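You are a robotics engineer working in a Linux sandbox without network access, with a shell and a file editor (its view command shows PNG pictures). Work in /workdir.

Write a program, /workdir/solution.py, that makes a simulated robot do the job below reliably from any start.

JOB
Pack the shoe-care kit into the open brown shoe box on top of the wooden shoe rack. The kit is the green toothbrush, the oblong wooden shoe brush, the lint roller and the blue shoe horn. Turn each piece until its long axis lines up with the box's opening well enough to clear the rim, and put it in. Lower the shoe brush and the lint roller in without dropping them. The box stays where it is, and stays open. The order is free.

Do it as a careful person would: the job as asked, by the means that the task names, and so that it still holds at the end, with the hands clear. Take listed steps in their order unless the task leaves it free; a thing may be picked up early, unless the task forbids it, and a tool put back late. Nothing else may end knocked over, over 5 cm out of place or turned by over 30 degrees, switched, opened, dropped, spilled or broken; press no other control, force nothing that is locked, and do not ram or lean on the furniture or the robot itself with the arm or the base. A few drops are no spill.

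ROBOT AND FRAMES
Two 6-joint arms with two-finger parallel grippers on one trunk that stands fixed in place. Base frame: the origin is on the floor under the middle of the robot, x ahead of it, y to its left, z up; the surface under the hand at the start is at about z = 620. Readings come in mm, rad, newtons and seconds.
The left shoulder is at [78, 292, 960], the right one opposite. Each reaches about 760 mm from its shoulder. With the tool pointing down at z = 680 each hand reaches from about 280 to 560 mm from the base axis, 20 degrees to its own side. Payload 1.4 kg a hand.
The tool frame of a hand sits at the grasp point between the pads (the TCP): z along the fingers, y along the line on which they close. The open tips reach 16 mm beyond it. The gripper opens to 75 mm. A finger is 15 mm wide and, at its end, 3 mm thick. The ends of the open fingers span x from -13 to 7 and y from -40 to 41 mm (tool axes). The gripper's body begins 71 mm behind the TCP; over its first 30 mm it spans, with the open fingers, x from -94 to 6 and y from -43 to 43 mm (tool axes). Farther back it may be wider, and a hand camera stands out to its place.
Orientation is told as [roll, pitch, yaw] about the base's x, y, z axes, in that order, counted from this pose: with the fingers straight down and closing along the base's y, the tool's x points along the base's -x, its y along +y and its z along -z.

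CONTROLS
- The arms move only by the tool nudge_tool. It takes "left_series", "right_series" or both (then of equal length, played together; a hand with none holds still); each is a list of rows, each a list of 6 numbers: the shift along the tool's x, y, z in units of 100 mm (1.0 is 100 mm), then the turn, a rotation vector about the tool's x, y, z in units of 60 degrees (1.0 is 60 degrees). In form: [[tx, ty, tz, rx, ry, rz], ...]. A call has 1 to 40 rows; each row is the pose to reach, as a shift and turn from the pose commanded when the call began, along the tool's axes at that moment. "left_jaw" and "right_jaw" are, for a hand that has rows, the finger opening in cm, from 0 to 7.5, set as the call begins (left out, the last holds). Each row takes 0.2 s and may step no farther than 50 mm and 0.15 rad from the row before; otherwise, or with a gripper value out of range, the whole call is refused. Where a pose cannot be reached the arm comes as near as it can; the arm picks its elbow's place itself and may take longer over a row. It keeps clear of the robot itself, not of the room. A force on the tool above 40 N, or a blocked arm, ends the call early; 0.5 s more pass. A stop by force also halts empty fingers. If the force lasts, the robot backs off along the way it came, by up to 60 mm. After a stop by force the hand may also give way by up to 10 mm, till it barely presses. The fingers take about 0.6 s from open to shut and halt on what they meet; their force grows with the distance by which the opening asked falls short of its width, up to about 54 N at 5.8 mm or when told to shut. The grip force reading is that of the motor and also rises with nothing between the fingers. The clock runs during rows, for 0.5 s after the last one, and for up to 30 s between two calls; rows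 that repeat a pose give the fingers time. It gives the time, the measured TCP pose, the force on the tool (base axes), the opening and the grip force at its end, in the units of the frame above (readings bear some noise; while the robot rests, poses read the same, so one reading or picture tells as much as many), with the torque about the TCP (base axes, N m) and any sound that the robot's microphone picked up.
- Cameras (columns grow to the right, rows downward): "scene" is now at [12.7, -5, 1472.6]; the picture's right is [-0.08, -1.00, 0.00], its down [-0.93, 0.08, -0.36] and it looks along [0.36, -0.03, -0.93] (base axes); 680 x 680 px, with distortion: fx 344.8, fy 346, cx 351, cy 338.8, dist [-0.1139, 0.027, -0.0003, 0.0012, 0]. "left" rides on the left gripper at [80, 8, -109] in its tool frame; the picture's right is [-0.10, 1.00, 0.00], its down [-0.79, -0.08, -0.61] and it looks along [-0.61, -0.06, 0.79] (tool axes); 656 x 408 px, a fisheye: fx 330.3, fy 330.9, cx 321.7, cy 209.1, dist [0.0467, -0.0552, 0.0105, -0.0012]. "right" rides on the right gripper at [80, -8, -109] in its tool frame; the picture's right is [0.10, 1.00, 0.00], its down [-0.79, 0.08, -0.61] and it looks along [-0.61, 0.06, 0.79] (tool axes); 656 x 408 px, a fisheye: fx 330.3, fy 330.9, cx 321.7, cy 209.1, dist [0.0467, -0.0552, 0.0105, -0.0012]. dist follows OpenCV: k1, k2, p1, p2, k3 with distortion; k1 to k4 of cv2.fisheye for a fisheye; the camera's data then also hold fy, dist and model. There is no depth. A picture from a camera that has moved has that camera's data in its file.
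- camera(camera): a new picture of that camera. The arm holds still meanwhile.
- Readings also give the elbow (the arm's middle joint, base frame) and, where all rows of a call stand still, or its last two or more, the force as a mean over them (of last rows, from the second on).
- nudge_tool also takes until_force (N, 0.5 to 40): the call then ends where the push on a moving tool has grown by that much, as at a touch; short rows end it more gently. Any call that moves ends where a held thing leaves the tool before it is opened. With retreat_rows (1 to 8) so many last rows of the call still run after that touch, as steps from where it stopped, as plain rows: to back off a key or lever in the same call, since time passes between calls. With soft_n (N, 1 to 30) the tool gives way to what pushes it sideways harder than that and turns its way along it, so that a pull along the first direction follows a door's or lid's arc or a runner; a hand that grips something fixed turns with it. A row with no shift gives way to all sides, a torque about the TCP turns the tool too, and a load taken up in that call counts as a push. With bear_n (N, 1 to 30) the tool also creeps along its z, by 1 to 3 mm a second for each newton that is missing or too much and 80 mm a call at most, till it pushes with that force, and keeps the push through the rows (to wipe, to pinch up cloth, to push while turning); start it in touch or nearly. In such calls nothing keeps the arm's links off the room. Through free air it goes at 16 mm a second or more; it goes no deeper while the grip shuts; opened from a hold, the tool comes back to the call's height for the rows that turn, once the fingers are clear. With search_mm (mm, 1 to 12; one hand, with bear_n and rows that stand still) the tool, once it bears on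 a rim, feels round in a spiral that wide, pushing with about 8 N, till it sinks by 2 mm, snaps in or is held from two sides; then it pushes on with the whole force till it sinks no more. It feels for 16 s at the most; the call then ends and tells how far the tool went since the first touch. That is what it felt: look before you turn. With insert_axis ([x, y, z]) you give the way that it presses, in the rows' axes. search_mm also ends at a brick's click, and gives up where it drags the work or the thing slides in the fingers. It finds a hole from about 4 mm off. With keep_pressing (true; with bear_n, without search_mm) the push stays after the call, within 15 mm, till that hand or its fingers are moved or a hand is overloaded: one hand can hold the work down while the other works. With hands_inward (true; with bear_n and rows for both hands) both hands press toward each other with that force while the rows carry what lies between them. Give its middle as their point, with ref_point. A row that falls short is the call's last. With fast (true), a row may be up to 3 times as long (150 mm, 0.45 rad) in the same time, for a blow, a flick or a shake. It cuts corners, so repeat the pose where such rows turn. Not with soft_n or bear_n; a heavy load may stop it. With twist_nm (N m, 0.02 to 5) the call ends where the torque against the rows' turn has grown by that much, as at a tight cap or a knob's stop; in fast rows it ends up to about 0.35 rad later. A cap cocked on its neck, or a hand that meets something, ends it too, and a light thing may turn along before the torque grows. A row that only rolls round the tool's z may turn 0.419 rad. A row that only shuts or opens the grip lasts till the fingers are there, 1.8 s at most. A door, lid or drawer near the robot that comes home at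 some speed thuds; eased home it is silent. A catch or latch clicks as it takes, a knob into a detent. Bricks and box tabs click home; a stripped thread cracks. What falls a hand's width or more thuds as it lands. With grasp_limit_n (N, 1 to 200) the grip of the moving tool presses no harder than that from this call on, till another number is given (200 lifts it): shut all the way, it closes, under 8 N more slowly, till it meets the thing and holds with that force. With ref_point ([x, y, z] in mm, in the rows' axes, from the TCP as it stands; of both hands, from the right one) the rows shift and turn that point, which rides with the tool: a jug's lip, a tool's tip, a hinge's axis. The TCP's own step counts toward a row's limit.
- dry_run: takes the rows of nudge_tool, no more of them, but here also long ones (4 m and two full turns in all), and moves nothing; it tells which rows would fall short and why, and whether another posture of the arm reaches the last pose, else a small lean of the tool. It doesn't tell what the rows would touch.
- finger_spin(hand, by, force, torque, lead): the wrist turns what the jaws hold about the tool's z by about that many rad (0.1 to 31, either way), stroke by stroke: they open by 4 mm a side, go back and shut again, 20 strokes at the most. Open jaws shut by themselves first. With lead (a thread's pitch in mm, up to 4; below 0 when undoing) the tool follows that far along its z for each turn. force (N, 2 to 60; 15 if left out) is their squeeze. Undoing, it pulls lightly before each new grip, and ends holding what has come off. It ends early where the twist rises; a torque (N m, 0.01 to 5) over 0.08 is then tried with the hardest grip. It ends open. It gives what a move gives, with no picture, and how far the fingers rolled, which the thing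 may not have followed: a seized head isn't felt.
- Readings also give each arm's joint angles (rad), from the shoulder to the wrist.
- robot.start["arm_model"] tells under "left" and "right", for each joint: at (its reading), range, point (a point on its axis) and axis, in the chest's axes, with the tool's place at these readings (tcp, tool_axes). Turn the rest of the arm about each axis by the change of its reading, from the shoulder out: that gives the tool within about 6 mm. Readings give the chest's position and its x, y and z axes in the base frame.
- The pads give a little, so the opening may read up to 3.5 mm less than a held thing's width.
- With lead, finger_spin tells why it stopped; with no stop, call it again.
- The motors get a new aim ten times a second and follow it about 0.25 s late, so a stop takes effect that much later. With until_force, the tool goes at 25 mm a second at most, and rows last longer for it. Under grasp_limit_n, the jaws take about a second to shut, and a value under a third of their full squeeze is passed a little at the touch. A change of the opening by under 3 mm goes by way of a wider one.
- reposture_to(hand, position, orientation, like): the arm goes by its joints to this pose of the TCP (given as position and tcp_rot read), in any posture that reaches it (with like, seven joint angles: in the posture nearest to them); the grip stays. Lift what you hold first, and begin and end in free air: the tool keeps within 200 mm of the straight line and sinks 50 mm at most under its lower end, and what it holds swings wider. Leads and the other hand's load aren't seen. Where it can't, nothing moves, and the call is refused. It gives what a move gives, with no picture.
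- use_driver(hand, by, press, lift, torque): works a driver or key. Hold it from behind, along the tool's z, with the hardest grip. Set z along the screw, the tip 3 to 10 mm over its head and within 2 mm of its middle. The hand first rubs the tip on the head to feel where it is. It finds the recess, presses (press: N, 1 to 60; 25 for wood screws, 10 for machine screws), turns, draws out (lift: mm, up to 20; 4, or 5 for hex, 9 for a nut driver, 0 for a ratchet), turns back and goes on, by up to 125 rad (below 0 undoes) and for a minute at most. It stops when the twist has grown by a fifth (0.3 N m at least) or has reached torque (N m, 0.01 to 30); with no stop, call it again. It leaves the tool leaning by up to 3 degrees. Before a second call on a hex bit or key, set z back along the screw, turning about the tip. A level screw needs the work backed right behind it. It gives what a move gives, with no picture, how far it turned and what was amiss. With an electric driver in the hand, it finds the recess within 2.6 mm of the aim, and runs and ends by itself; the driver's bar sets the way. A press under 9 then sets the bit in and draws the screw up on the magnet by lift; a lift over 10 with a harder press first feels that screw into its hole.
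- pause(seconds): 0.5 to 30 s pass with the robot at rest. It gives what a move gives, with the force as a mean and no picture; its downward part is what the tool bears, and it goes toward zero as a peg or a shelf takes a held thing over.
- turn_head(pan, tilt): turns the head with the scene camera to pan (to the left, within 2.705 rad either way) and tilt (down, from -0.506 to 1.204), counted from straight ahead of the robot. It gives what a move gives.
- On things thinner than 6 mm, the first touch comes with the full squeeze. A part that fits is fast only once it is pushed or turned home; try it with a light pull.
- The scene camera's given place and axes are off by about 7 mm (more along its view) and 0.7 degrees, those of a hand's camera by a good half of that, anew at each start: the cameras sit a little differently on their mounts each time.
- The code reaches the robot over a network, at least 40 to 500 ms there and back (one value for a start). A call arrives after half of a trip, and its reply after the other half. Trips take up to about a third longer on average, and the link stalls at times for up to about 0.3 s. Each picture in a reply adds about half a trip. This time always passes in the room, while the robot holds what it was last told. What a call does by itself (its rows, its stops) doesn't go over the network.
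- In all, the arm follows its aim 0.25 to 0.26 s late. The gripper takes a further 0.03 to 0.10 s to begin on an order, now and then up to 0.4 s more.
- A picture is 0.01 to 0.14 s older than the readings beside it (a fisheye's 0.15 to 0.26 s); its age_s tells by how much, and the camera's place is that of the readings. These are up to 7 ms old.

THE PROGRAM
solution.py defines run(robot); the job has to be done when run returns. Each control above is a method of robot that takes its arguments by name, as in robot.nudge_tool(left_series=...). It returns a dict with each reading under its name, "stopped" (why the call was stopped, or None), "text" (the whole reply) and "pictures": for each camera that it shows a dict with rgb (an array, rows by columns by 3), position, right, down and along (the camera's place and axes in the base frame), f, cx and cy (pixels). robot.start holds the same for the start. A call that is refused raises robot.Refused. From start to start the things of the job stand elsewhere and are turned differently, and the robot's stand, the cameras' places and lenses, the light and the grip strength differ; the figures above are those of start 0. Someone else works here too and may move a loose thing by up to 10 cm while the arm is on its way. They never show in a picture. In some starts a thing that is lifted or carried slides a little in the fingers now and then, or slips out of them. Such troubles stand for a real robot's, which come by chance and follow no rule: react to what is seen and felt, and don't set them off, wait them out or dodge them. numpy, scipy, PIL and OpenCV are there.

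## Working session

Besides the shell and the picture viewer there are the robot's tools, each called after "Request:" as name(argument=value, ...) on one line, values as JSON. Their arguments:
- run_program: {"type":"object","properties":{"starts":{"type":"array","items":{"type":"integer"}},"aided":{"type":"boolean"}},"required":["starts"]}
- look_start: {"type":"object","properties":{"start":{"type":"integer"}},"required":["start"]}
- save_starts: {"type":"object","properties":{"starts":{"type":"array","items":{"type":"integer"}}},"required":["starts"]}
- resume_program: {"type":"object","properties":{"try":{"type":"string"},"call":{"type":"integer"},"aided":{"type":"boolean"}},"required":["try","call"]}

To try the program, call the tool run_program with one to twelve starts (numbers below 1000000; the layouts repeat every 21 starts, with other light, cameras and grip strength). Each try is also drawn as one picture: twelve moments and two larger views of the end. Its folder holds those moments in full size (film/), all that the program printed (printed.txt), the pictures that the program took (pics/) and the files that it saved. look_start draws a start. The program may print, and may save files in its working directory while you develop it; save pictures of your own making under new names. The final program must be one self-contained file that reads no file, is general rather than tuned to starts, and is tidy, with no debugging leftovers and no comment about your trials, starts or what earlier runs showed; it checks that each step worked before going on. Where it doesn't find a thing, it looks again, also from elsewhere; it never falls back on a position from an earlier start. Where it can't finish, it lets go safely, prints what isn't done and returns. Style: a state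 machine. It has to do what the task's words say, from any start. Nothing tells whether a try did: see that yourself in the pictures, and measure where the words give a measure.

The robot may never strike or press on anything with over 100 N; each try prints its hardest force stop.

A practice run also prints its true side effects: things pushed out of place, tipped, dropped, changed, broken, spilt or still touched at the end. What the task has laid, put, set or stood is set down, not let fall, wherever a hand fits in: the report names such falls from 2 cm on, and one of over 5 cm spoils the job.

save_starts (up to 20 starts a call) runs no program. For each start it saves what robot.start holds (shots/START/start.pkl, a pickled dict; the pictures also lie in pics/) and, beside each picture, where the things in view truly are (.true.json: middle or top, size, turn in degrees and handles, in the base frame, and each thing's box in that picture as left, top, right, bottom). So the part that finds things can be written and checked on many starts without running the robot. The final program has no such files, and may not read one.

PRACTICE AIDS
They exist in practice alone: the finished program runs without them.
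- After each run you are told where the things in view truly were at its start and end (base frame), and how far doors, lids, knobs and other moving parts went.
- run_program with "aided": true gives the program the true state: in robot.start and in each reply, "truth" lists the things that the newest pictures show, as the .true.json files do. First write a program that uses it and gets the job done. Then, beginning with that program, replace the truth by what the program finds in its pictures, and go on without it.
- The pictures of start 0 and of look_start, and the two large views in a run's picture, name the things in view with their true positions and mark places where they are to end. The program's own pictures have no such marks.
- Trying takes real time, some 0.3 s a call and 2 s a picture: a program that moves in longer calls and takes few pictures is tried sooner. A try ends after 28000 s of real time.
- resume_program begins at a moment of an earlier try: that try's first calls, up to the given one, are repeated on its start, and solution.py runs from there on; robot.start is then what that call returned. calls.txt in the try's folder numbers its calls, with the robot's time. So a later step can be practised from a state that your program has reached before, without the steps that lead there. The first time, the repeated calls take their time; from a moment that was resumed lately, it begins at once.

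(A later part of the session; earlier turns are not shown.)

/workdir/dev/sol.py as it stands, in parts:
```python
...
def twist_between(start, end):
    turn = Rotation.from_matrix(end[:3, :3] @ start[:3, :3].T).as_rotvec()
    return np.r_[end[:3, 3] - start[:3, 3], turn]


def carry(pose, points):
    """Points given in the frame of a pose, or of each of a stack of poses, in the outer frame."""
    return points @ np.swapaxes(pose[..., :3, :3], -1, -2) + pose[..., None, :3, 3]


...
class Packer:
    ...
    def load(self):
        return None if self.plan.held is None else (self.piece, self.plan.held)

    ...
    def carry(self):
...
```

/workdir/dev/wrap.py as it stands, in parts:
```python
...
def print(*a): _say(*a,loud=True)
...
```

```bash
cd /workdir/dev && cat > t56.py <<'E'
import pickle,sys,re,numpy as np
np.set_printoptions(suppress=True,linewidth=200,precision=1)
r='../runs/'+sys.argv[1]
M=pickle.load(open(r+'/moves.pkl','rb')); log=pickle.load(open(r+'/log.pkl','rb'))
import sol as S
L=open(r+'/trace.txt').read().split('\n')
for l in L:
    m=re.match(r'\[(\d+) t\d+\] PULL',l)
    if 'PULL ' in l[:40] or ('shoe horn' in l and 'truth' in l) or 'touch' in l or 'TOUCH' in l or 'BACK' in l or 'STOP' in l: print(l[:170])
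    if m:
      n=int(m[1])
      for m in M:
        if n-2<m['n']<n+int(sys.argv[2]):
          q=log[m['n']][1]; tip=S.carry(m['true'],np.array([[0,0,16.]]))[0]
          print('      ',m['n'],len(m['way']),'diff',m['c1'][:3,3]-m['r1'][:3,3],'rot',np.degrees(S.twist_between(m['r1'],m['c1'])[3:]),'tip',tip,'F',q['right_wrist_force'])
E
python t56.py $(ls ../runs | tail -1) 3
```

```text
[4 t46]   search shoe horn  [ 569 -206  628   89] 0.92/0.81 truth [561.0, -230.0, 628.0] 89.0 tilt 0
[11 t57]   track shoe horn True [ 567 -210  628   89] 0.88/0.99 truth [561.0, -230.0, 628.0] 89.0 tilt 0
[11 t57] APPROACH PULL shoe horn r strain 0.67 stroke [ 11. -24. 110. -47. -30.]
[14 t66]   track shoe horn True [ 566 -210  628   88] 0.89/1.00 truth [561.0, -230.0, 628.0] 89.0 tilt 0
[14 t66] DESCEND PULL shoe horn r strain 0.64 stroke [ 10. -24. 111. -50. -25.]
[23 t76]   track shoe horn True [ 566 -207  628   88] 0.85/0.75 truth [561.0, -230.0, 628.0] 89.0 tilt 0
[28 t80]   track shoe horn True [ 566 -207  628   88] 0.83/0.70 truth [561.0, -230.0, 628.0] 89.0 tilt 0
[31 t84]   feel [ 559 -230  617   10  -24  111] TOUCH err [ 7.8 -0.1 26.5] w 0.0
[31 t84]   touch [ 559 -230  637   10  -24  111] height 6.5 err [ 7.8 -0.1  6.5] press 8.9 w 0.0
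[31 t84] PULL 
       30 1 diff [ -7.6   0.9 -14.1] rot [-0.1  1.2  0.2] tip [ 571.2 -227.3  630.4] F [-2.7, -1.0, 3.5]
       31 1 diff [-10.1   1.5 -18. ] rot [0.3 1.7 0.4] tip [ 573.7 -227.1  629.7] F [-3.5, -0.9, 5.8]
       32 12 diff [-23.8  -7.9 -19.6] rot [-0.4  5.  -0.4] tip [ 538.5 -242.5  631.1] F [3.4, 0.9, -1.0]
       33 6 diff [-5.2  0.1 -3.8] rot [-0.1  1.   0.2] tip [ 539.7 -240.5  651.4] F [2.7, -0.1, -3.4]
[33 t89] BACK_OFF 
[38 t95]   track shoe horn True [ 552 -214  628   90] 0.89/1.00 truth [547.0, -235.0, 628.0] 90.0 tilt 0
[38 t95] APPROACH PULL shoe horn r strain 0.52 stroke [  6. -20. 112. -39. -21.]
[41 t100]   track shoe horn True [ 552 -214  628   90] 0.87/1.00 truth [547.0, -235.0, 628.0] 90.0 tilt 0
[41 t100] DESCEND PULL shoe horn r strain 0.52 stroke [  6. -20. 112. -37. -21.]
[50 t111]   track shoe horn True [ 553 -214  628   90] 0.84/0.75 truth [547.0, -235.0, 628.0] 90.0 tilt 0
[55 t115]   track shoe horn True [ 553 -213  628   90] 0.84/0.70 truth [547.0, -235.0, 628.0] 90.0 tilt 0
[58 t118]   feel [ 547 -235  618    6  -20  112] TOUCH err [ 3.7 -1.3 22.4] w 0.0
[58 t118]   touch [ 547 -235  638    6  -20  112] height 2.4 err [ 3.7 -1.3  2.4] press 7.8 w 0.0
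[58 t118] PULL 
       57 1 diff [ -9.8   0.4 -14.8] rot [-0.   1.6  0. ] tip [ 555.5 -234.2  626. ] F [-2.9, -0.5, 3.6]
       58 1 diff [-10.2   0.1 -19. ] rot [-0.2  1.6  0.4] tip [ 556.4 -234.1  625.4] F [-4.0, -0.3, 7.7]
       59 9 diff [-26.8  -5.6 -20. ] rot [-0.3  5.4 -0.1] tip [ 537.6 -249.1  625.9] F [2.7, 1.6, -0.4]
       60 6 diff [-4.7 -0.6 -3. ] rot [-0.   0.7  0.2] tip [ 535.2 -249.   648.1] F [1.8, -0.4, -3.1]
[60 t123] BACK_OFF 
[65 t129]   track shoe horn True [ 535 -223  628   93] 0.89/1.00 truth [529.0, -244.0, 628.0] 93.0 tilt 0
[65 t129] APPROACH PULL shoe horn r strain 0.42 stroke [  1. -14. 114. -29.  -9.]
[68 t134]   track shoe horn True [ 535 -223  628   94] 0.87/1.00 truth [529.0, -244.0, 628.0] 93.0 tilt 0
[68 t134] DESCEND PULL shoe horn r strain 0.42 stroke [  1. -14. 114. -25.  -9.]
[77 t145]   track shoe horn True [ 535 -223  628   93] 0.88/0.75 truth [529.0, -244.0, 628.0] 93.0 tilt 0
[82 t149]   track shoe horn True [ 535 -223  628   93] 0.86/0.71 truth [529.0, -244.0, 628.0] 93.0 tilt 0
[86 t154]   feel [ 532 -243  618    1  -14  114] TOUCH err [ 5.6 -0.1 21.4] w 0.0
[86 t154]   touch [ 532 -243  638    1  -14  114] height 1.4 err [ 5.6 -0.1  1.4] press 11.7 w 0.0
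[86 t154] PULL 
       85 1 diff [-11.2  -1.7 -17.8] rot [0.2 1.8 0.1] tip [ 541.1 -242.1  625.1] F [-3.6, -0.8, 5.5]
       86 1 diff [-11.6  -2.4 -22.2] rot [0.3 1.7 0.2] tip [ 541.9 -243.1  624.4] F [-3.8, -0.4, 8.4]
       87 6 diff [-32.6  -9.3 -23.9] rot [-0.5  6.4 -0.3] tip [ 540.  -244.5  625.2] F [4.3, 3.0, 1.5]
       88 7 diff [-5.5 -1.1 -2.8] rot [0.2 0.7 0.1] tip [ 538.4 -246.1  648.2] F [2.4, 0.7, -2.2]
[88 t158] BACK_OFF 
[93 t164]   track shoe horn True [ 535 -225  628   94] 0.88/1.00 truth [529.0, -245.0, 628.0] 93.0 tilt 0
[93 t164] APPROACH PULL shoe horn r strain 0.43 stroke [  1. -15. 113. -29.  -9.]
[96 t169]   track shoe horn True [ 535 -225  628   94] 0.86/1.00 truth [529.0, -245.0, 628.0] 93.0 tilt 0
[96 t169] DESCEND PULL shoe horn r strain 0.43 stroke [  1. -15. 113. -23.  -9.]
[105 t179]   track shoe horn True [ 535 -224  628   94] 0.87/0.75 truth [529.0, -245.0, 628.0] 93.0 tilt 0
[110 t184]   track shoe horn True [ 535 -224  628   93] 0.86/0.69 truth [529.0, -245.0, 628.0] 93.0 tilt 0
[114 t188]   feel [ 532 -244  618    1  -15  113] TOUCH err [ 7.7  1.  21.5] w 0.0
[114 t188]   touch [ 532 -244  638    1  -15  113] height 1.5 err [7.7 1.  1.5] press 11.9 w 0.0
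[114 t188] PULL 
       113 1 diff [ -9.9  -1.6 -17.8] rot [-0.   1.7  0.3] tip [ 541.2 -243.2  624.8] F [-4.7, -0.9, 6.5]
       114 1 diff [-13.2  -1.7 -22.7] rot [0.2 2.  0.5] tip [ 544.5 -243.   624.6] F [-6.1, -0.5, 8.4]
       115 6 diff [-32.7  -8.6 -24.2] rot [-0.7  6.4 -0.3] tip [ 542.2 -244.4  625.2] F [3.9, 2.7, 0.5]
       116 8 diff [-5.1 -0.5 -3. ] rot [0.2 0.7 0.3] tip [ 540.5 -245.2  648.1] F [2.2, 0.5, -2.8]
[116 t192] BACK_OFF 
[121 t199]   track shoe horn True [ 538 -226  628   94] 0.88/1.00 truth [531.0, -246.0, 628.0] 94.0 tilt 0
```

```bash
cd /workdir/dev && ls && cat build.sh && wc -l p*.py && cat p4.py
```

```text
build.sh
e1.py
e2.py
e3.py
e4.py
e5.py
ed.py
edge.py
explib.py
fits.pkl
geo.py
hv.py
inject.py
kin.py
p1.py
p2.py
p3.py
p4.py
p5.py
sol.py
stop.py
t1.py
t10.py
t11.py
t12.py
t13.py
t2.py
t20.py
t21.py
t22.py
t23.py
t24.py
t25.py
t26.py
t27.py
t28.py
t29.py
t3.py
t30.py
t31.py
t32.py
t33.py
t34.py
t35.py
t36.py
t37.py
t38.py
t39.py
t4.py
t40.py
t41.py
t42.py
t43.py
t44.py
t45.py
t46.py
t47.py
t48.py
t49.py
t5.py
t50.py
t51.py
t52.py
t53.py
t54.py
t55.py
t56.py
t6.py
t7.py
t8.py
t9.py
tv.py
util.py
views.pkl
vs.py
vw.py
wrap.py
#!/bin/sh
cd /workdir/dev; cat p1.py p2.py p3.py p4.py p5.py > sol.py
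if [ "$1" = final ]; then cp sol.py ../solution.py; elif [ "$1" = inject ]; then cat sol.py wrap.py inject.py > ../solution.py; else cat sol.py wrap.py > ../solution.py; fi
python -c "import ast;ast.parse(open('/workdir/solution.py').read())"; wc -l ../solution.py
  550 p1.py
  232 p2.py
  232 p3.py
  339 p4.py
  355 p5.py
 1708 total


# -------------------------------------------------------------------------------------- planning

FINGER_LEVELS = [(15, 3, (-4, 6)), (2, 5, (-14, 6)), (-13, 7, (-24, 5)), (-26, 12, (-48, -22, 2)),
                 (-39, 18, (-68, -34, 0)), (-56, 27, (-88, -60, -32, -4))]     # z, thickness, x
FINGER_BALLS = np.array([[x, side * thickness / 2, z, thickness / 2]
                         for z, thickness, xs in FINGER_LEVELS for x in xs for side in (-1, 1)])
BODY_BALLS = np.array([[x, y, -83, 16] for x in (-86, -60, -33, -7) for y in (-32, 32)]
                      + [[-84, 0, -103, 14], [-44, 0, -120, 33], [-44, 0, -155, 35], [20, 0, -135, 16],
                         [55, 0, -135, 16]], float)
CAMERA_BALLS = np.array([[86, 0, -117, 23], [86, 16, -117, 23]], float)
SAFE_HEIGHT = RIM + 55                      # of an empty hand that passes over the box
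STANDOFF = 45.0                             # the hand closes in on a grip from so far back
SLACK, WITHDRAWAL = 14.0, 16.0              # to let go, it opens so much and draws back so far


def finger_balls(poses, opening):
    """Centres and radii of balls that cover the fingers, for each tool pose."""
    spread = np.multiply.outer(np.asarray(opening) / 2, np.sign(FINGER_BALLS[:, :3]) * [0, 1, 0])
    return carry(poses, FINGER_BALLS[:, :3] + spread), FINGER_BALLS[:, 3]


def hand_balls(arm, poses, opening):
    """For each tool pose, the reach left to spare and balls that cover the hand and the wrist motor."""
    spare, points, axes = arm.solve(poses)
    wrist, axis, across = points[:, 4, None], axes[:, 4, None], axes[:, 3, None]
    angles = np.arange(8)[:, None] * np.pi / 4
    motor = wrist + 101 * axis + 36 * (np.cos(angles) * across + np.sin(angles) * np.cross(axis, across))
    body = np.vstack([BODY_BALLS, CAMERA_BALLS * [1, arm.side, 1, 1]])
    centres, radii = finger_balls(poses, opening)
    return spare, (np.concatenate([centres, carry(poses, body[:, :3]), motor], axis=1),
                   np.r_[radii, body[:, 3], np.zeros(8)])


def piece_balls(piece, poses):
    return carry(poses, piece.centres), piece.radii


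def room_gap(scene, balls):
    """The gap to the wall behind the rack, to what stands beside the rack, and to the robot's front."""
    centres, radii = balls
    x, y, z = np.moveaxis(local(scene.rack, centres), -1, 0)
    beside = np.maximum(RACK_HALF[1] + 150 - np.abs(y), z - 200)
    return (np.minimum.reduce([RACK_HALF[0] + 10 - x, beside, centres[..., 0] - 140]) - radii).min(axis=-1)


def box_gap(scene, balls, inside=False):
    """The gap to the box, for balls that are to stay outside it, or else within its opening."""
    centres, radii = balls
    level = -beyond(scene.box, BOX_HALF - CARD, centres) if inside else beyond(scene.box, BOX_HALF, centres)
    height = centres[..., 2] - RIM
    gaps = np.hypot(np.maximum(level, 0), np.maximum(height, 0)) + np.minimum(np.maximum(level, height), 0)
    return (gaps - radii).min(axis=-1)


def gap_between(balls, others, dimensions=3):
    """The gap to a set of fixed balls, in space or as seen from above."""
    mine, theirs = balls[0][..., :dimensions], others[0][:, :dimensions]
    squares = (mine ** 2).sum(axis=-1)[..., None] - 2 * mine @ theirs.T + (theirs ** 2).sum(axis=-1)
    return (np.sqrt(np.abs(squares)) - balls[1][:, None] - others[1]).min(axis=(-1, -2))


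def strain(value, good, bad):
    """0 for a good value, 1 for the worst that will do, and more beyond that."""
    return np.maximum((good - value) / (good - bad), 0)


def total(strains):
    return sum(each ** 2 + 10 * np.maximum(each - 1, 0) for each in strains)


def hand_strains(scene, arm, stages, opening, inside=False):
    """The strains on the reach and on the gaps to the room and the box, at the worst of these stages."""
    spares, balls = zip(*(hand_balls(arm, poses, opening) for poses in stages))
    rooms = np.min([room_gap(scene, each) for each in balls], axis=0)
    boxes = np.min([box_gap(scene, each, inside) for each in balls], axis=0)
    return [strain(np.min(spares, axis=0), 40, 8), strain(rooms, 30, 6),
            strain(boxes, 20, 4) if inside else strain(boxes, 22, 3)]


def closing_in(poses):
    """The stages of the way to these tool poses, from the last to the first."""
    near = drawn_back(poses, STANDOFF)
    return [poses, near, raised(near, SAFE_HEIGHT)]


def minimise(cost, low, high, start=None):
    """The cheapest parameters within these bounds that an evolving swarm finds, or those near a start."""
    draws = np.random.default_rng(0)
    trials = draws.uniform(low, high, (1500, len(low))) if start is None else start[None]
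    for spread in (0.2, 0.14, 0.1, 0.07, 0.05, 0.03, 0.02, 0.01)[0 if start is None else 4:]:
        best = trials[np.argsort(cost(trials))[:20]]
        changes = draws.standard_normal((400, len(low))) * (draws.random((400, len(low))) < 0.5)
        children = best[draws.integers(len(best), size=400)] + spread * (high - low) * changes
        trials = np.vstack([best, np.clip(children, low, high)])
    return trials[cost(trials).argmin()]


def leaning(spin, roll, pitch):
    """Tool poses at the origin that are spun about the vertical, then leant across and along."""
    outer = np.multiply.outer
    return (pose_of(turn=outer(spin, UP)) @ pose_of(turn=outer(roll, [1, 0, 0]))
            @ pose_of(turn=outer(pitch, [0, 1, 0])) @ FINGERS_DOWN)


class Plan:
    """How one arm grips a piece and where it lays it in the box.

    A grip is the x along the piece, the hand's roll and pitch, and the room beside each finger. A
    spot is the piece's x and y in the box, its turn from the box's length, the hand's roll and the
    piece's slope. With a lane of 1 or -1, the piece keeps to that half of the box.
    """

    SPOT_RANGE = np.array([70, 75, 30 * DEG, 42 * DEG, 9 * DEG])

    def __init__(self, scene, arm, piece, lane, flip, end):
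        self.scene, self.arm, self.piece = scene, arm, piece
        self.lane, self.flip, self.end = lane, flip, end
        self.grip = self.spot = self.held = None
        self.cost = self.strain = np.inf

    def grip_poses(self, grips):
        """The tool poses of these grips, their openings, and the piece's poses in the tool frame."""
        piece = self.piece
        station, roll, pitch, room = grips.T
        width = piece.width(station)
        centre = carry(piece.pose, np.outer(station, [1, 0, 0]))
        centre[:, 2] = TOP + (piece.tip_height + 14 if piece.tall else 5)

        def tool(roll):
            poses = shifted(leaning(heading(piece.pose) + self.flip * np.pi, roll, pitch), centre)
            if piece.tall:
                return drawn_back(poses, 2)
            tips = (width / 2 + 2) * np.abs(np.sin(roll)) + 5 * np.abs(np.sin(pitch))
            return drawn_back(poses, 16 - ((5 - tips) / -poses[:, 2, 2])[:, None])

        return tool(roll), np.minimum(width + 2 * room, 75), np.linalg.inv(tool(0 * roll)) @ piece.pose

    def grip_strains(self, grips):
        scene, piece = self.scene, self.piece
        station, roll, pitch, room = grips.T
        poses, opening, held = self.grip_poses(grips)
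        strains = [strain(room, 12, 4), np.abs(station - piece.grips[1]) / 80,
                   np.abs(roll) / piece.roll_limit(station), np.abs(pitch) / (45 * DEG)]
        if piece.missed and not piece.tall:
            strains.append(0.9 * ramp(np.abs(roll), 0, 6 * DEG))
        strains += hand_strains(scene, self.arm, closing_in(poses), opening)
        for theirs in scene.neighbours(piece):
            gaps = [gap_between(finger_balls(drawn_back(poses, back), opening), theirs)
                    for back in (0, STANDOFF / 2)]
            strains.append(strain(np.min(gaps, axis=0), 10, -4))
        thick = piece.radii > piece.width(piece.grips[1]) / 2 + 8
        if thick.any():
            head = carry(piece.pose, piece.centres[thick]), piece.radii[thick]
            strains.append(strain(gap_between(finger_balls(poses, piece.width(station)), head), 14, 2))
        return strains, held, piece.width(station)

    def spot_poses(self, spots, held):
        """The tool's poses and the piece's when it is set down at these spots."""
        along, across, turn, roll, slope = spots.T
        level = np.arctan(held[..., 2, 0] / held[..., 0, 0])
        poses = leaning(heading(self.scene.box) + self.end * np.pi + turn, roll, level + slope)
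        lying = poses @ held
        underside = (lying[:, 2, :3] @ self.piece.shape.points.T).min(axis=1) + lying[:, 2, 3]
        fingertip = 16 * poses[:, 2, 2] - self.piece.width(self.piece.grips[1]) / 2 * np.abs(poses[:, 2, 1])
        shift = carry(self.scene.box, np.stack([along, across, 0 * along], axis=1)) - lying[:, :3, 3]
        shift[:, 2] = FLOOR - np.minimum(underside, fingertip)
        return shifted(poses, shift), shifted(lying, shift)

    def spot_strains(self, spots, held, width):
        scene, piece = self.scene, self.piece
        poses, lying = self.spot_poses(spots, held)
        body = piece_balls(piece, lying)
        fall = lying[:, 2, 3] - FLOOR + piece.shape.points[:, 2].min()
        strains = [strain(box_gap(scene, body, inside=True), 24, 6), strain(fall, 3, 16),
                   np.abs(spots[:, 4]) / (12 * DEG), np.abs(spots[:, 3]) / (70 * DEG)]
        if len(piece.lies) > 1:
            strains.append(np.abs(lying[:, 2, 1:3]).min(axis=1) / np.sin(32 * DEG))
        stages = [poses, drawn_back(poses, WITHDRAWAL), shifted(poses, (RIM + 40 - FLOOR) * UP)]
        strains += hand_strains(scene, self.arm, stages, width + SLACK, inside=True)
        across = local(scene.box, body[0])[..., 1]
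        if self.lane:
            strains.append(strain((self.lane * across - piece.radii).min(axis=1), 8, -16))
        if not piece.tall:
            strains.append(0.45 * ramp(np.abs(across).mean(axis=1), 70, 0))
        for other in scene.pieces:
            if other.packed and other is not piece:
                theirs = piece_balls(other, other.pose)
                gap = gap_between(body, theirs, 2)
                if other.tall:
                    strains += [strain(gap, 12, -3),
                                strain(gap_between(finger_balls(poses, width + SLACK), theirs), 6, -4)]
                else:
                    strains.append(0.6 * ramp(gap, 6, -45))
        return strains

    def optimise(self):
        """Settle grip and spot together, or only the spot once the piece is held. Returns the plan."""
        if self.held is not None:
            def strains(spots):
                return self.spot_strains(spots, self.held, self.arm.opening)
            found = self.spot = minimise(lambda trials: total(strains(trials)),
                                         -self.SPOT_RANGE, self.SPOT_RANGE, self.spot)
        else:
            def strains(trials):
                first, held, width = self.grip_strains(trials[:, :4])
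                return first + self.spot_strains(trials[:, 4:], held, width)
            lean = np.array([1.15 * self.piece.roll_limit(self.piece.grips[0]), 40 * DEG])
            found = minimise(lambda trials: total(strains(trials)),
                             np.r_[self.piece.grips[0], -lean, 4, -self.SPOT_RANGE],
                             np.r_[self.piece.grips[2], lean, 13, self.SPOT_RANGE],
                             None if self.grip is None else np.r_[self.grip, self.spot])
            self.grip, self.spot = found[:4], found[4:]
        result = strains(found[None])
        self.cost, self.strain = total(result)[0], np.max(result)
        return self

    @property
    def width(self):
        return self.piece.width(self.grip[0])

    @property
    def room(self):
        return self.grip[3]

    @property
    def grip_pose(self):
        return self.grip_poses(self.grip[None])[0][0]

    @property
    def grip_opening(self):
        return self.grip_poses(self.grip[None])[1][0]

    @property
    def spot_pose(self):
        return self.spot_poses(self.spot[None], self.held)[0][0]


class Pull:
    """How one arm's shut fingertips, set into a hollow piece, draw it out of a place too tight to grip it.

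    A stroke is the hand's lean and spin, as in a stance, and the piece's shift along x and y.
    """

    STROKE_RANGE = np.array([35 * DEG, 35 * DEG, np.pi, 65, 65])
    width, room, grip_opening = 0.0, 6.0, 0.0

    def __init__(self, scene, arm, piece):
        self.scene, self.arm, self.piece = scene, arm, piece
        self.stroke, self.strain = None, np.inf

    def tool_poses(self, strokes):
        hollow = carry(self.piece.pose, self.piece.middle)[0] * [1, 1, 0] + (TOP + 3) * UP
        return drawn_back(tool_pose(np.hstack([np.tile(hollow, (len(strokes), 1)), strokes[:, :3]])), 16)

    def strains(self, strokes):
        scene, piece = self.scene, self.piece
        poses, shifts = self.tool_poses(strokes), strokes[:, 3:] @ np.eye(3)[:2]
        strains = [np.linalg.norm(strokes[:, :2], axis=1) / (40 * DEG), np.linalg.norm(shifts, axis=1) / 300]
        strains += hand_strains(scene, self.arm, closing_in(poses) + closing_in(shifted(poses, shifts)), 0)
        midway, moved = (piece_balls(piece, pose_of(share * shifts) @ piece.pose) for share in (0.5, 1))
        margin = -beyond(scene.rack, RACK_HALF, carry(piece.pose, piece.middle) + shifts)
        strains += [strain(margin, 130, 25), 0.6 * ramp(box_gap(scene, moved), 45, 0),
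                    strain(np.minimum(box_gap(scene, midway), box_gap(scene, moved)), 15, 4)]
        hand = hand_balls(self.arm, shifted(poses, shifts), 0)[1]
        for theirs in scene.neighbours(piece):
            gaps = [gap_between(each, theirs) for each in (midway, moved, hand)]
            strains.append(strain(np.min(gaps, axis=0), 25, 3))
        return strains

    def optimise(self):
        self.stroke = minimise(lambda trials: total(self.strains(trials)),
                               -self.STROKE_RANGE, self.STROKE_RANGE, self.stroke)
        self.strain = np.max(self.strains(self.stroke[None]))
        return self

    @property
    def grip_pose(self):
        return self.tool_poses(self.stroke[None])[0]

    @property
    def shift(self):
        return np.r_[self.stroke[3:], 0]


def cheapest(plans):
    return min(plans, key=lambda plan: plan.cost)


def plan_in_lane(scene, arms, piece, lane):
    """The best plan of the arm on the piece's side, or of either arm if that one is hard put to it."""
    plans = []
    for arm in sorted(arms, key=lambda arm: -arm.side * piece.pose[1, 3]):
        plans += [Plan(scene, arm, piece, lane, flip, end).optimise() for flip in (0, 1) for end in (0, 1)]
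        if cheapest(plans).strain < 0.9:
            break
    return cheapest(plans)


def plan_for(scene, arms, piece):
    """The best plan for the piece. The first tall piece leaves the second the lane that suits both."""
    rivals = [other for other in scene.pieces if other.tall and not other.packed and other is not piece]
    if not (piece.tall and rivals):
        return plan_in_lane(scene, arms, piece, 0)

    def joint_cost(plan):
        return plan.cost + sum(plan_in_lane(scene, arms, rival, -plan.lane).cost
                               for rival in rivals if rival.pose is not None)

    return min((plan_in_lane(scene, arms, piece, lane) for lane in (-1, 1)), key=joint_cost)


def way_strains(scene, arm, way, held=None):
    """The strains along a way outside the box. A held (piece, pose) should also stay over the rack."""
    spare, balls = hand_balls(arm, way, arm.opening)
    strains = [strain(spare, 12, -12)]
    for each in [balls] + ([piece_balls(held[0], way @ held[1])] if held else []):
        strains += [strain(room_gap(scene, each), 35, 2), strain(box_gap(scene, each), 25, 2)]
    if held:
        middle = carry(way @ held[1], held[0].middle)[:, 0]
        strains.append(0.7 * ramp(beyond(scene.rack, RACK_HALF, middle), -60, 10))
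    return strains


def route(scene, arm, goal, held=None):
    """Poses that lead to the goal clear of the room and the box: straight, or drawn in and up."""
    start = arm.pose
    options = [(0.0, [goal])]
    for back, up in itertools.product((0, 35, 70, 120), (0, 40)):
        vias = [shifted(pose, [-back, 0, up]) for pose in (start, goal)]
        middle = tool_pose((stance_of(vias[0]) + stance_of(vias[1])) / 2)
        options += [((back + up) / 600, [middle, goal]), ((back + up) / 400, vias + [goal])]

    def cost(option):
        costs = total(way_strains(scene, arm, way_through([start] + option[1], 12.0), held))
        return option[0] + costs.max() + costs.mean()

    return min(options, key=cost)[1]
```

```bash
cd /workdir/dev && cat p5.py
```

```text
# --------------------------------------------------------------------------------- state machine

class State(enum.Enum):
    SURVEY = enum.auto()        # find the rack, the box and the pieces; calibrate the hands
    CHOOSE = enum.auto()        # choose the next piece and plan for it
    SEARCH = enum.auto()        # look everywhere for a piece whose place isn't known
    APPROACH = enum.auto()      # go over the piece and look
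    DESCEND = enum.auto()       # bring the fingers down to it
    PULL = enum.auto()          # draw it out of a tight place
    GRIP = enum.auto()
    LIFT = enum.auto()
    CARRY = enum.auto()         # turn it along the box, over its spot
    LOWER = enum.auto()         # lower it till it touches
    RELEASE = enum.auto()
    CONFIRM = enum.auto()       # see that it lies in the box
    PUT_BACK = enum.auto()      # set a held piece down where it came from
    BACK_OFF = enum.auto()      # open the hand and take it up out of the way
    INSPECT = enum.auto()       # take the hands away and look the job over
    DONE = enum.auto()


HEAD_POSES = [(0.0, 1.1), (0.0, 1.2), (0.25, 1.05), (-0.25, 1.05)]     # pan and tilt
MOST_TRIES = 8                              # for each piece


def displacement(piece, before, after):
    return np.linalg.norm(carry(after, piece.centres) - carry(before, piece.centres), axis=1).max()


class Packer:
    """The job's states. Each is a method that does its step, checks it and names the next state."""

    def __init__(self, robot):
        self.robot, self.scene = robot, Scene()
        self.arms = [Arm(robot, "left"), Arm(robot, "right")]
        self.piece = self.plan = self.origin = None
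        self.lowerings = 0

    def run(self):
        state = State.SURVEY
        while state is not State.DONE:
            state = getattr(self, state.name.lower())()
        left_out = [piece.name for piece in self.scene.pieces if not piece.packed]
        print("Not packed: " + ", ".join(left_out) + "." if left_out else "The kit is packed.")

    # ---- moves and looks that several states share

    @property
    def arm(self):
        return self.plan.arm

    @property
    def ready_arms(self):
        """The arms that have been calibrated against the rack and the box."""
        return [arm for arm in self.arms if arm.wood is not None]

    @property
    def load(self):
        return None if self.plan.held is None else (self.piece, self.plan.held)

    def travel(self, arm, goal, load=None):
        for other in self.arms:
            if other is not arm:
                self.park(other)
        return arm.move(*route(self.scene, arm, goal, load), step=22.0 if load else 32.0)

    def park(self, arm):
        if not arm.parked:
            goal = tool_pose([280, arm.side * 410, 960, 0, 0, 0])
            way = [goal] if self.scene.rack is None else route(self.scene, arm, goal)
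            arm.parked = arm.move(*way, step=40.0) or arm.move(goal)

    def head_views(self):
        for arm in self.arms:
            self.park(arm)
        for pan, tilt in HEAD_POSES:
            self.robot.turn_head(pan=pan, tilt=tilt)
            view = self.scene.head_view(self.robot.camera(camera="scene")["pictures"]["scene"])
            if view is not None:
                yield view

    def side_views(self, arm):
        """Views of the arm's half of the rack, from one lookout after another."""
        x, y, _ = self.scene.rack[:3, 3]
        for back, out, height, spin in [(125, 230, 950, 0), (60, 260, 890, -1.2), (90, 200, 900, 0.4)]:
            if self.travel(arm, tool_pose([x - back, y + arm.side * out, height, 0, 0, arm.side * spin])):
                view = self.scene.hand_view(arm)
                if view.sure:
                    yield view

    def box_views(self, arm):
        """Views into the box, from one lookout after another."""
        x, y, _ = self.scene.box[:3, 3]
        for spin in (0.0, -1.3):
            stance = [min(x - 20, 410), y + arm.side * 30, 850, -arm.side * 0.1, -0.1, arm.side * spin]
            if self.travel(arm, tool_pose(stance)):
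                yield self.scene.hand_view(arm)

    def still_there(self, shaded=False):
        """Look whether the piece lies where the plan has it, and follow it if it is a little off.

        A piece shaded by the hand counts as there unless it shows somewhere else.
        """
        piece, before = self.piece, self.piece.pose
        view = self.scene.hand_view(self.arm, shaded=shaded)
        if not self.scene.track(view, piece):
            seen = self.scene.search(view, piece)
            piece.pose = seen.pose if seen.score > CERTAIN else before if shaded else None
        return piece.pose is not None and displacement(piece, before, piece.pose) < 20

    def holding(self):
        return self.arm.opening > 0.45 * self.plan.width

    def look_at_load(self):
        """Look where the box is and how the piece sits in the fingers, which it may slide in."""
        view = self.scene.hand_view(self.arm, self.load, shaded=True)
        held = self.scene.held_pose(view, self.piece, self.arm.pose, self.plan.held)
        if held is not None:
            self.plan.held = held

    def over(self, pose):
        """The tool pose raised until the held piece is well over the rim."""
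        lowest = carry(pose @ self.plan.held, self.piece.shape.points)[:, 2].min()
        return shifted(pose, max(RIM + 40 - lowest, 0) * UP)

    def lost_hold(self):
        print(f"The {self.piece.name} has slipped out of the fingers.")
        self.piece.pose = self.plan.held = None
        self.piece.missed = True
        return State.BACK_OFF

    def let_go(self, surface):
        """Open the fingers round the piece, which rests on this surface, and take the hand away."""
        arm = self.arm
        arm.ease_off()
        self.piece.pose = self.piece.settled(arm.pose @ self.plan.held, surface)
        self.plan.held = None
        opening = arm.opening + SLACK
        if not arm.set_jaw(opening):
            arm.set_jaw(opening)
        arm.move(drawn_back(arm.pose, WITHDRAWAL), step=8.0)
        return arm.move(raised(arm.pose, SAFE_HEIGHT + 10), step=20.0)

    # ---- the states

    def survey(self):
        scene = self.scene
        view = next(self.head_views(), None)
        if view is None:
            print("The shoe rack and the box aren't to be seen.")
            return State.DONE
        for piece in scene.pieces:
            seen = scene.search(view, piece)
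            piece.pose = seen.pose if seen.score > LIKELY else None
        for arm in self.arms:
            arm.fit_mount()
            view = next(self.side_views(arm), None)
            if view is None:
                continue
            arm.fit_mount()
            for piece in scene.pieces:
                if piece.pose is not None and arm.side * (piece.pose - scene.box)[1, 3] > 0:
                    if not scene.track(view, piece):
                        piece.pose = None
        return State.CHOOSE

    def choose(self):
        waiting = [piece for piece in self.scene.pieces if not piece.packed and piece.tries < MOST_TRIES]
        if not (self.ready_arms and waiting):
            return State.INSPECT
        self.piece = next((piece for piece in waiting if piece.pose is None), None)
        if self.piece is not None:
            return State.SEARCH
        plans = []
        for piece in waiting:
            plans.append(plan_for(self.scene, self.ready_arms, piece))
            if plans[-1].strain >= 1 and piece.hollow and piece.tries < MOST_TRIES / 2:
                plans.append(Pull(self.scene, plans[-1].arm, piece).optimise())
            if plans[-1].strain < 1:
                break
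        self.plan = min(plans, key=lambda plan: plan.strain)
        self.piece = self.plan.piece
        if self.plan.strain > 1.5:
            print("There is no safe way to pack: " + ", ".join(piece.name for piece in waiting) + ".")
            return State.INSPECT
        self.piece.tries += 1
        return State.APPROACH

    def search(self):
        scene, piece = self.scene, self.piece
        views = [itertools.islice(self.head_views(), 1)]
        for arm in sorted(self.ready_arms, key=lambda arm: arm.parked):
            views += [self.side_views(arm), self.box_views(arm)]
        best = Sighting()
        for seen in (scene.search(view, piece, inside)
                     for view in itertools.chain(*views) for inside in (False, True)):
            best = max(best, seen, key=lambda each: each.score)
            if best.score > CERTAIN:
                break
        piece.tries += 1
        if best.score > LIKELY:
            piece.pose, piece.packed = best.pose, scene.in_box(piece, best.pose)
        else:
            print(f"The {piece.name} isn't to be found.")
            piece.tries = MOST_TRIES
        return State.CHOOSE

    def approach(self):
        arm, plan = self.arm, self.plan
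        arm.set_jaw(75)
        if not self.travel(arm, raised(drawn_back(plan.grip_pose, STANDOFF), SAFE_HEIGHT)):
            return State.BACK_OFF
        limit = max(plan.strain, 1) + 0.2
        if not self.still_there() or plan.optimise().strain > limit:
            return State.CHOOSE
        return State.DESCEND

    def descend(self):
        arm, plan = self.arm, self.plan
        near = drawn_back(plan.grip_pose, STANDOFF)
        arm.set_jaw(plan.grip_opening)
        if not (arm.move(raised(near, SAFE_HEIGHT), within=5.0) and arm.feel_to(near) and self.still_there()):
            return State.BACK_OFF
        goal = plan.grip_pose
        if not (arm.move(drawn_back(goal, STANDOFF - 5), within=4.0)
                and arm.feel_to(drawn_back(goal, 0 if self.piece.tall else 10), 12.0)
                and self.still_there(shaded=True)):
            return State.BACK_OFF
        goal = plan.grip_pose
        along, across, _ = np.abs(local(goal, arm.pose[:3, 3]))
        if across > plan.room + 3 or along > 20:
            return State.BACK_OFF
        if not self.piece.tall and arm.touch_down(goal) > 7 + 3 * isinstance(plan, Pull):
            return State.BACK_OFF
        return State.PULL if isinstance(plan, Pull) else State.GRIP

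    def pull(self):
        arm, start = self.arm, self.arm.pose
        arm.follow(way_through([arm.command, shifted(arm.command, self.plan.shift)], 5.0))
        self.piece.pose = shifted(self.piece.pose, (arm.pose - start)[:3, 3] * [1, 1, 0])
        arm.move(raised(arm.pose, TOP + STANDOFF), step=8.0)
        return State.BACK_OFF

    def grip(self):
        arm, plan = self.arm, self.plan
        if not (arm.set_jaw(0) and 0.6 * plan.width < arm.opening < plan.width + 9):
            self.piece.pose, self.piece.missed = None, True
            return State.BACK_OFF
        slide = local(self.piece.pose, arm.pose[:3, 3])[0] - local(self.piece.pose, plan.grip_pose[:3, 3])[0]
        plan.held = plan.grip_poses(plan.grip[None])[2][0] @ pose_of([-slide, 0, 0])
        plan.spot, self.origin, self.lowerings = None, arm.pose, 0
        return State.LIFT

    def lift(self):
        arm, top = self.arm, self.over(self.origin)
        asides = [np.zeros(3)] + [20 * np.array([np.cos(a), np.sin(a), 0]) for a in np.arange(8) * np.pi / 4]

        def cost(aside):
            way = way_through([self.origin, shifted(top, aside)], 12.0)
            return total(way_strains(self.scene, arm, way, self.load)).mean() + 0.02 * aside.any()

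        lifted = arm.move(shifted(top, min(asides, key=cost)), step=14.0)
        if not self.holding():
            return self.lost_hold()
        if not lifted:
            return State.PUT_BACK
        self.look_at_load()
        return State.CARRY

    def carry(self):
        arm, plan = self.arm, self.plan
        self.lowerings += 1
        if self.lowerings > 4 or plan.optimise().strain > 1.5:
            return State.PUT_BACK
        arrived = self.travel(arm, self.over(plan.spot_pose), self.load)
        if not self.holding():
            return self.lost_hold()
        self.look_at_load()
        if arrived and plan.optimise().strain <= 1.5:
            return State.LOWER
        plan.spot = None
        return State.CARRY

    def lower(self):
        arm, plan = self.arm, self.plan
        down = (arm.move(self.over(plan.spot_pose), within=5.0)
                and arm.feel_to(shifted(plan.spot_pose, 50 * UP)))
        if down and self.holding():
            self.look_at_load()
            down = (plan.optimise().strain <= 1.5
                    and arm.move(shifted(plan.spot_pose, 42 * UP), step=10.0, within=5.0)
                    and arm.feel_to(shifted(plan.spot_pose, 22 * UP), 11.0)
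                    and arm.touch_down(plan.spot_pose) < 24)
        if not self.holding():
            return self.lost_hold()
        if down:
            return State.RELEASE
        arm.move(self.over(arm.pose), step=14.0)
        if not self.holding():
            return self.lost_hold()
        self.look_at_load()
        return State.CARRY

    def release(self):
        return State.CONFIRM if self.let_go(FLOOR + 3) else State.BACK_OFF

    def confirm(self):
        scene, piece = self.scene, self.piece
        self.arm.set_jaw(75)
        view = scene.hand_view(self.arm)
        if not scene.track(view, piece):
            seen = scene.search(view, piece, inside=True)
            piece.pose = seen.pose if seen.score > LIKELY else None
        piece.packed = piece.pose is not None and scene.in_box(piece, piece.pose)
        return State.CHOOSE

    def put_back(self):
        arm = self.arm
        if arm.pose[2, 3] > RIM:
            overhang = np.linalg.norm(carry(self.plan.held, self.piece.shape.points), axis=1).max()
            arm.move(raised(arm.pose, RIM + 15 + overhang), step=14.0)      # clear however it may hang
            self.travel(arm, raised(self.origin, RIM + 15 + overhang), self.load)
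        if arm.feel_to(shifted(self.origin, 15 * UP)):
            arm.touch_down(self.origin)
        self.let_go(TOP)
        return State.BACK_OFF

    def back_off(self):
        arm = self.arm
        if arm.pose[2, 3] < SAFE_HEIGHT - 15:
            arm.set_jaw(max(arm.opening, self.plan.width + SLACK))
            arm.move(drawn_back(arm.pose, WITHDRAWAL), step=8.0)
            arm.move(raised(arm.pose, SAFE_HEIGHT + 10), step=20.0)
        arm.set_jaw(75)
        if self.piece.pose is not None:
            self.still_there()
        if self.piece.pose is not None:
            self.piece.packed = self.scene.in_box(self.piece, self.piece.pose)
        return State.CHOOSE

    def inspect(self):
        view = next(self.head_views(), None)
        for piece in self.scene.pieces:
            if view is not None and piece.packed:
                seen = self.scene.search(view, piece)
                if seen.score > CERTAIN and seen.score > self.scene.search(view, piece, inside=True).score:
                    piece.pose, piece.packed = seen.pose, False
                    return State.CHOOSE
        return State.DONE


def run(robot):
    Packer(robot).run()
```

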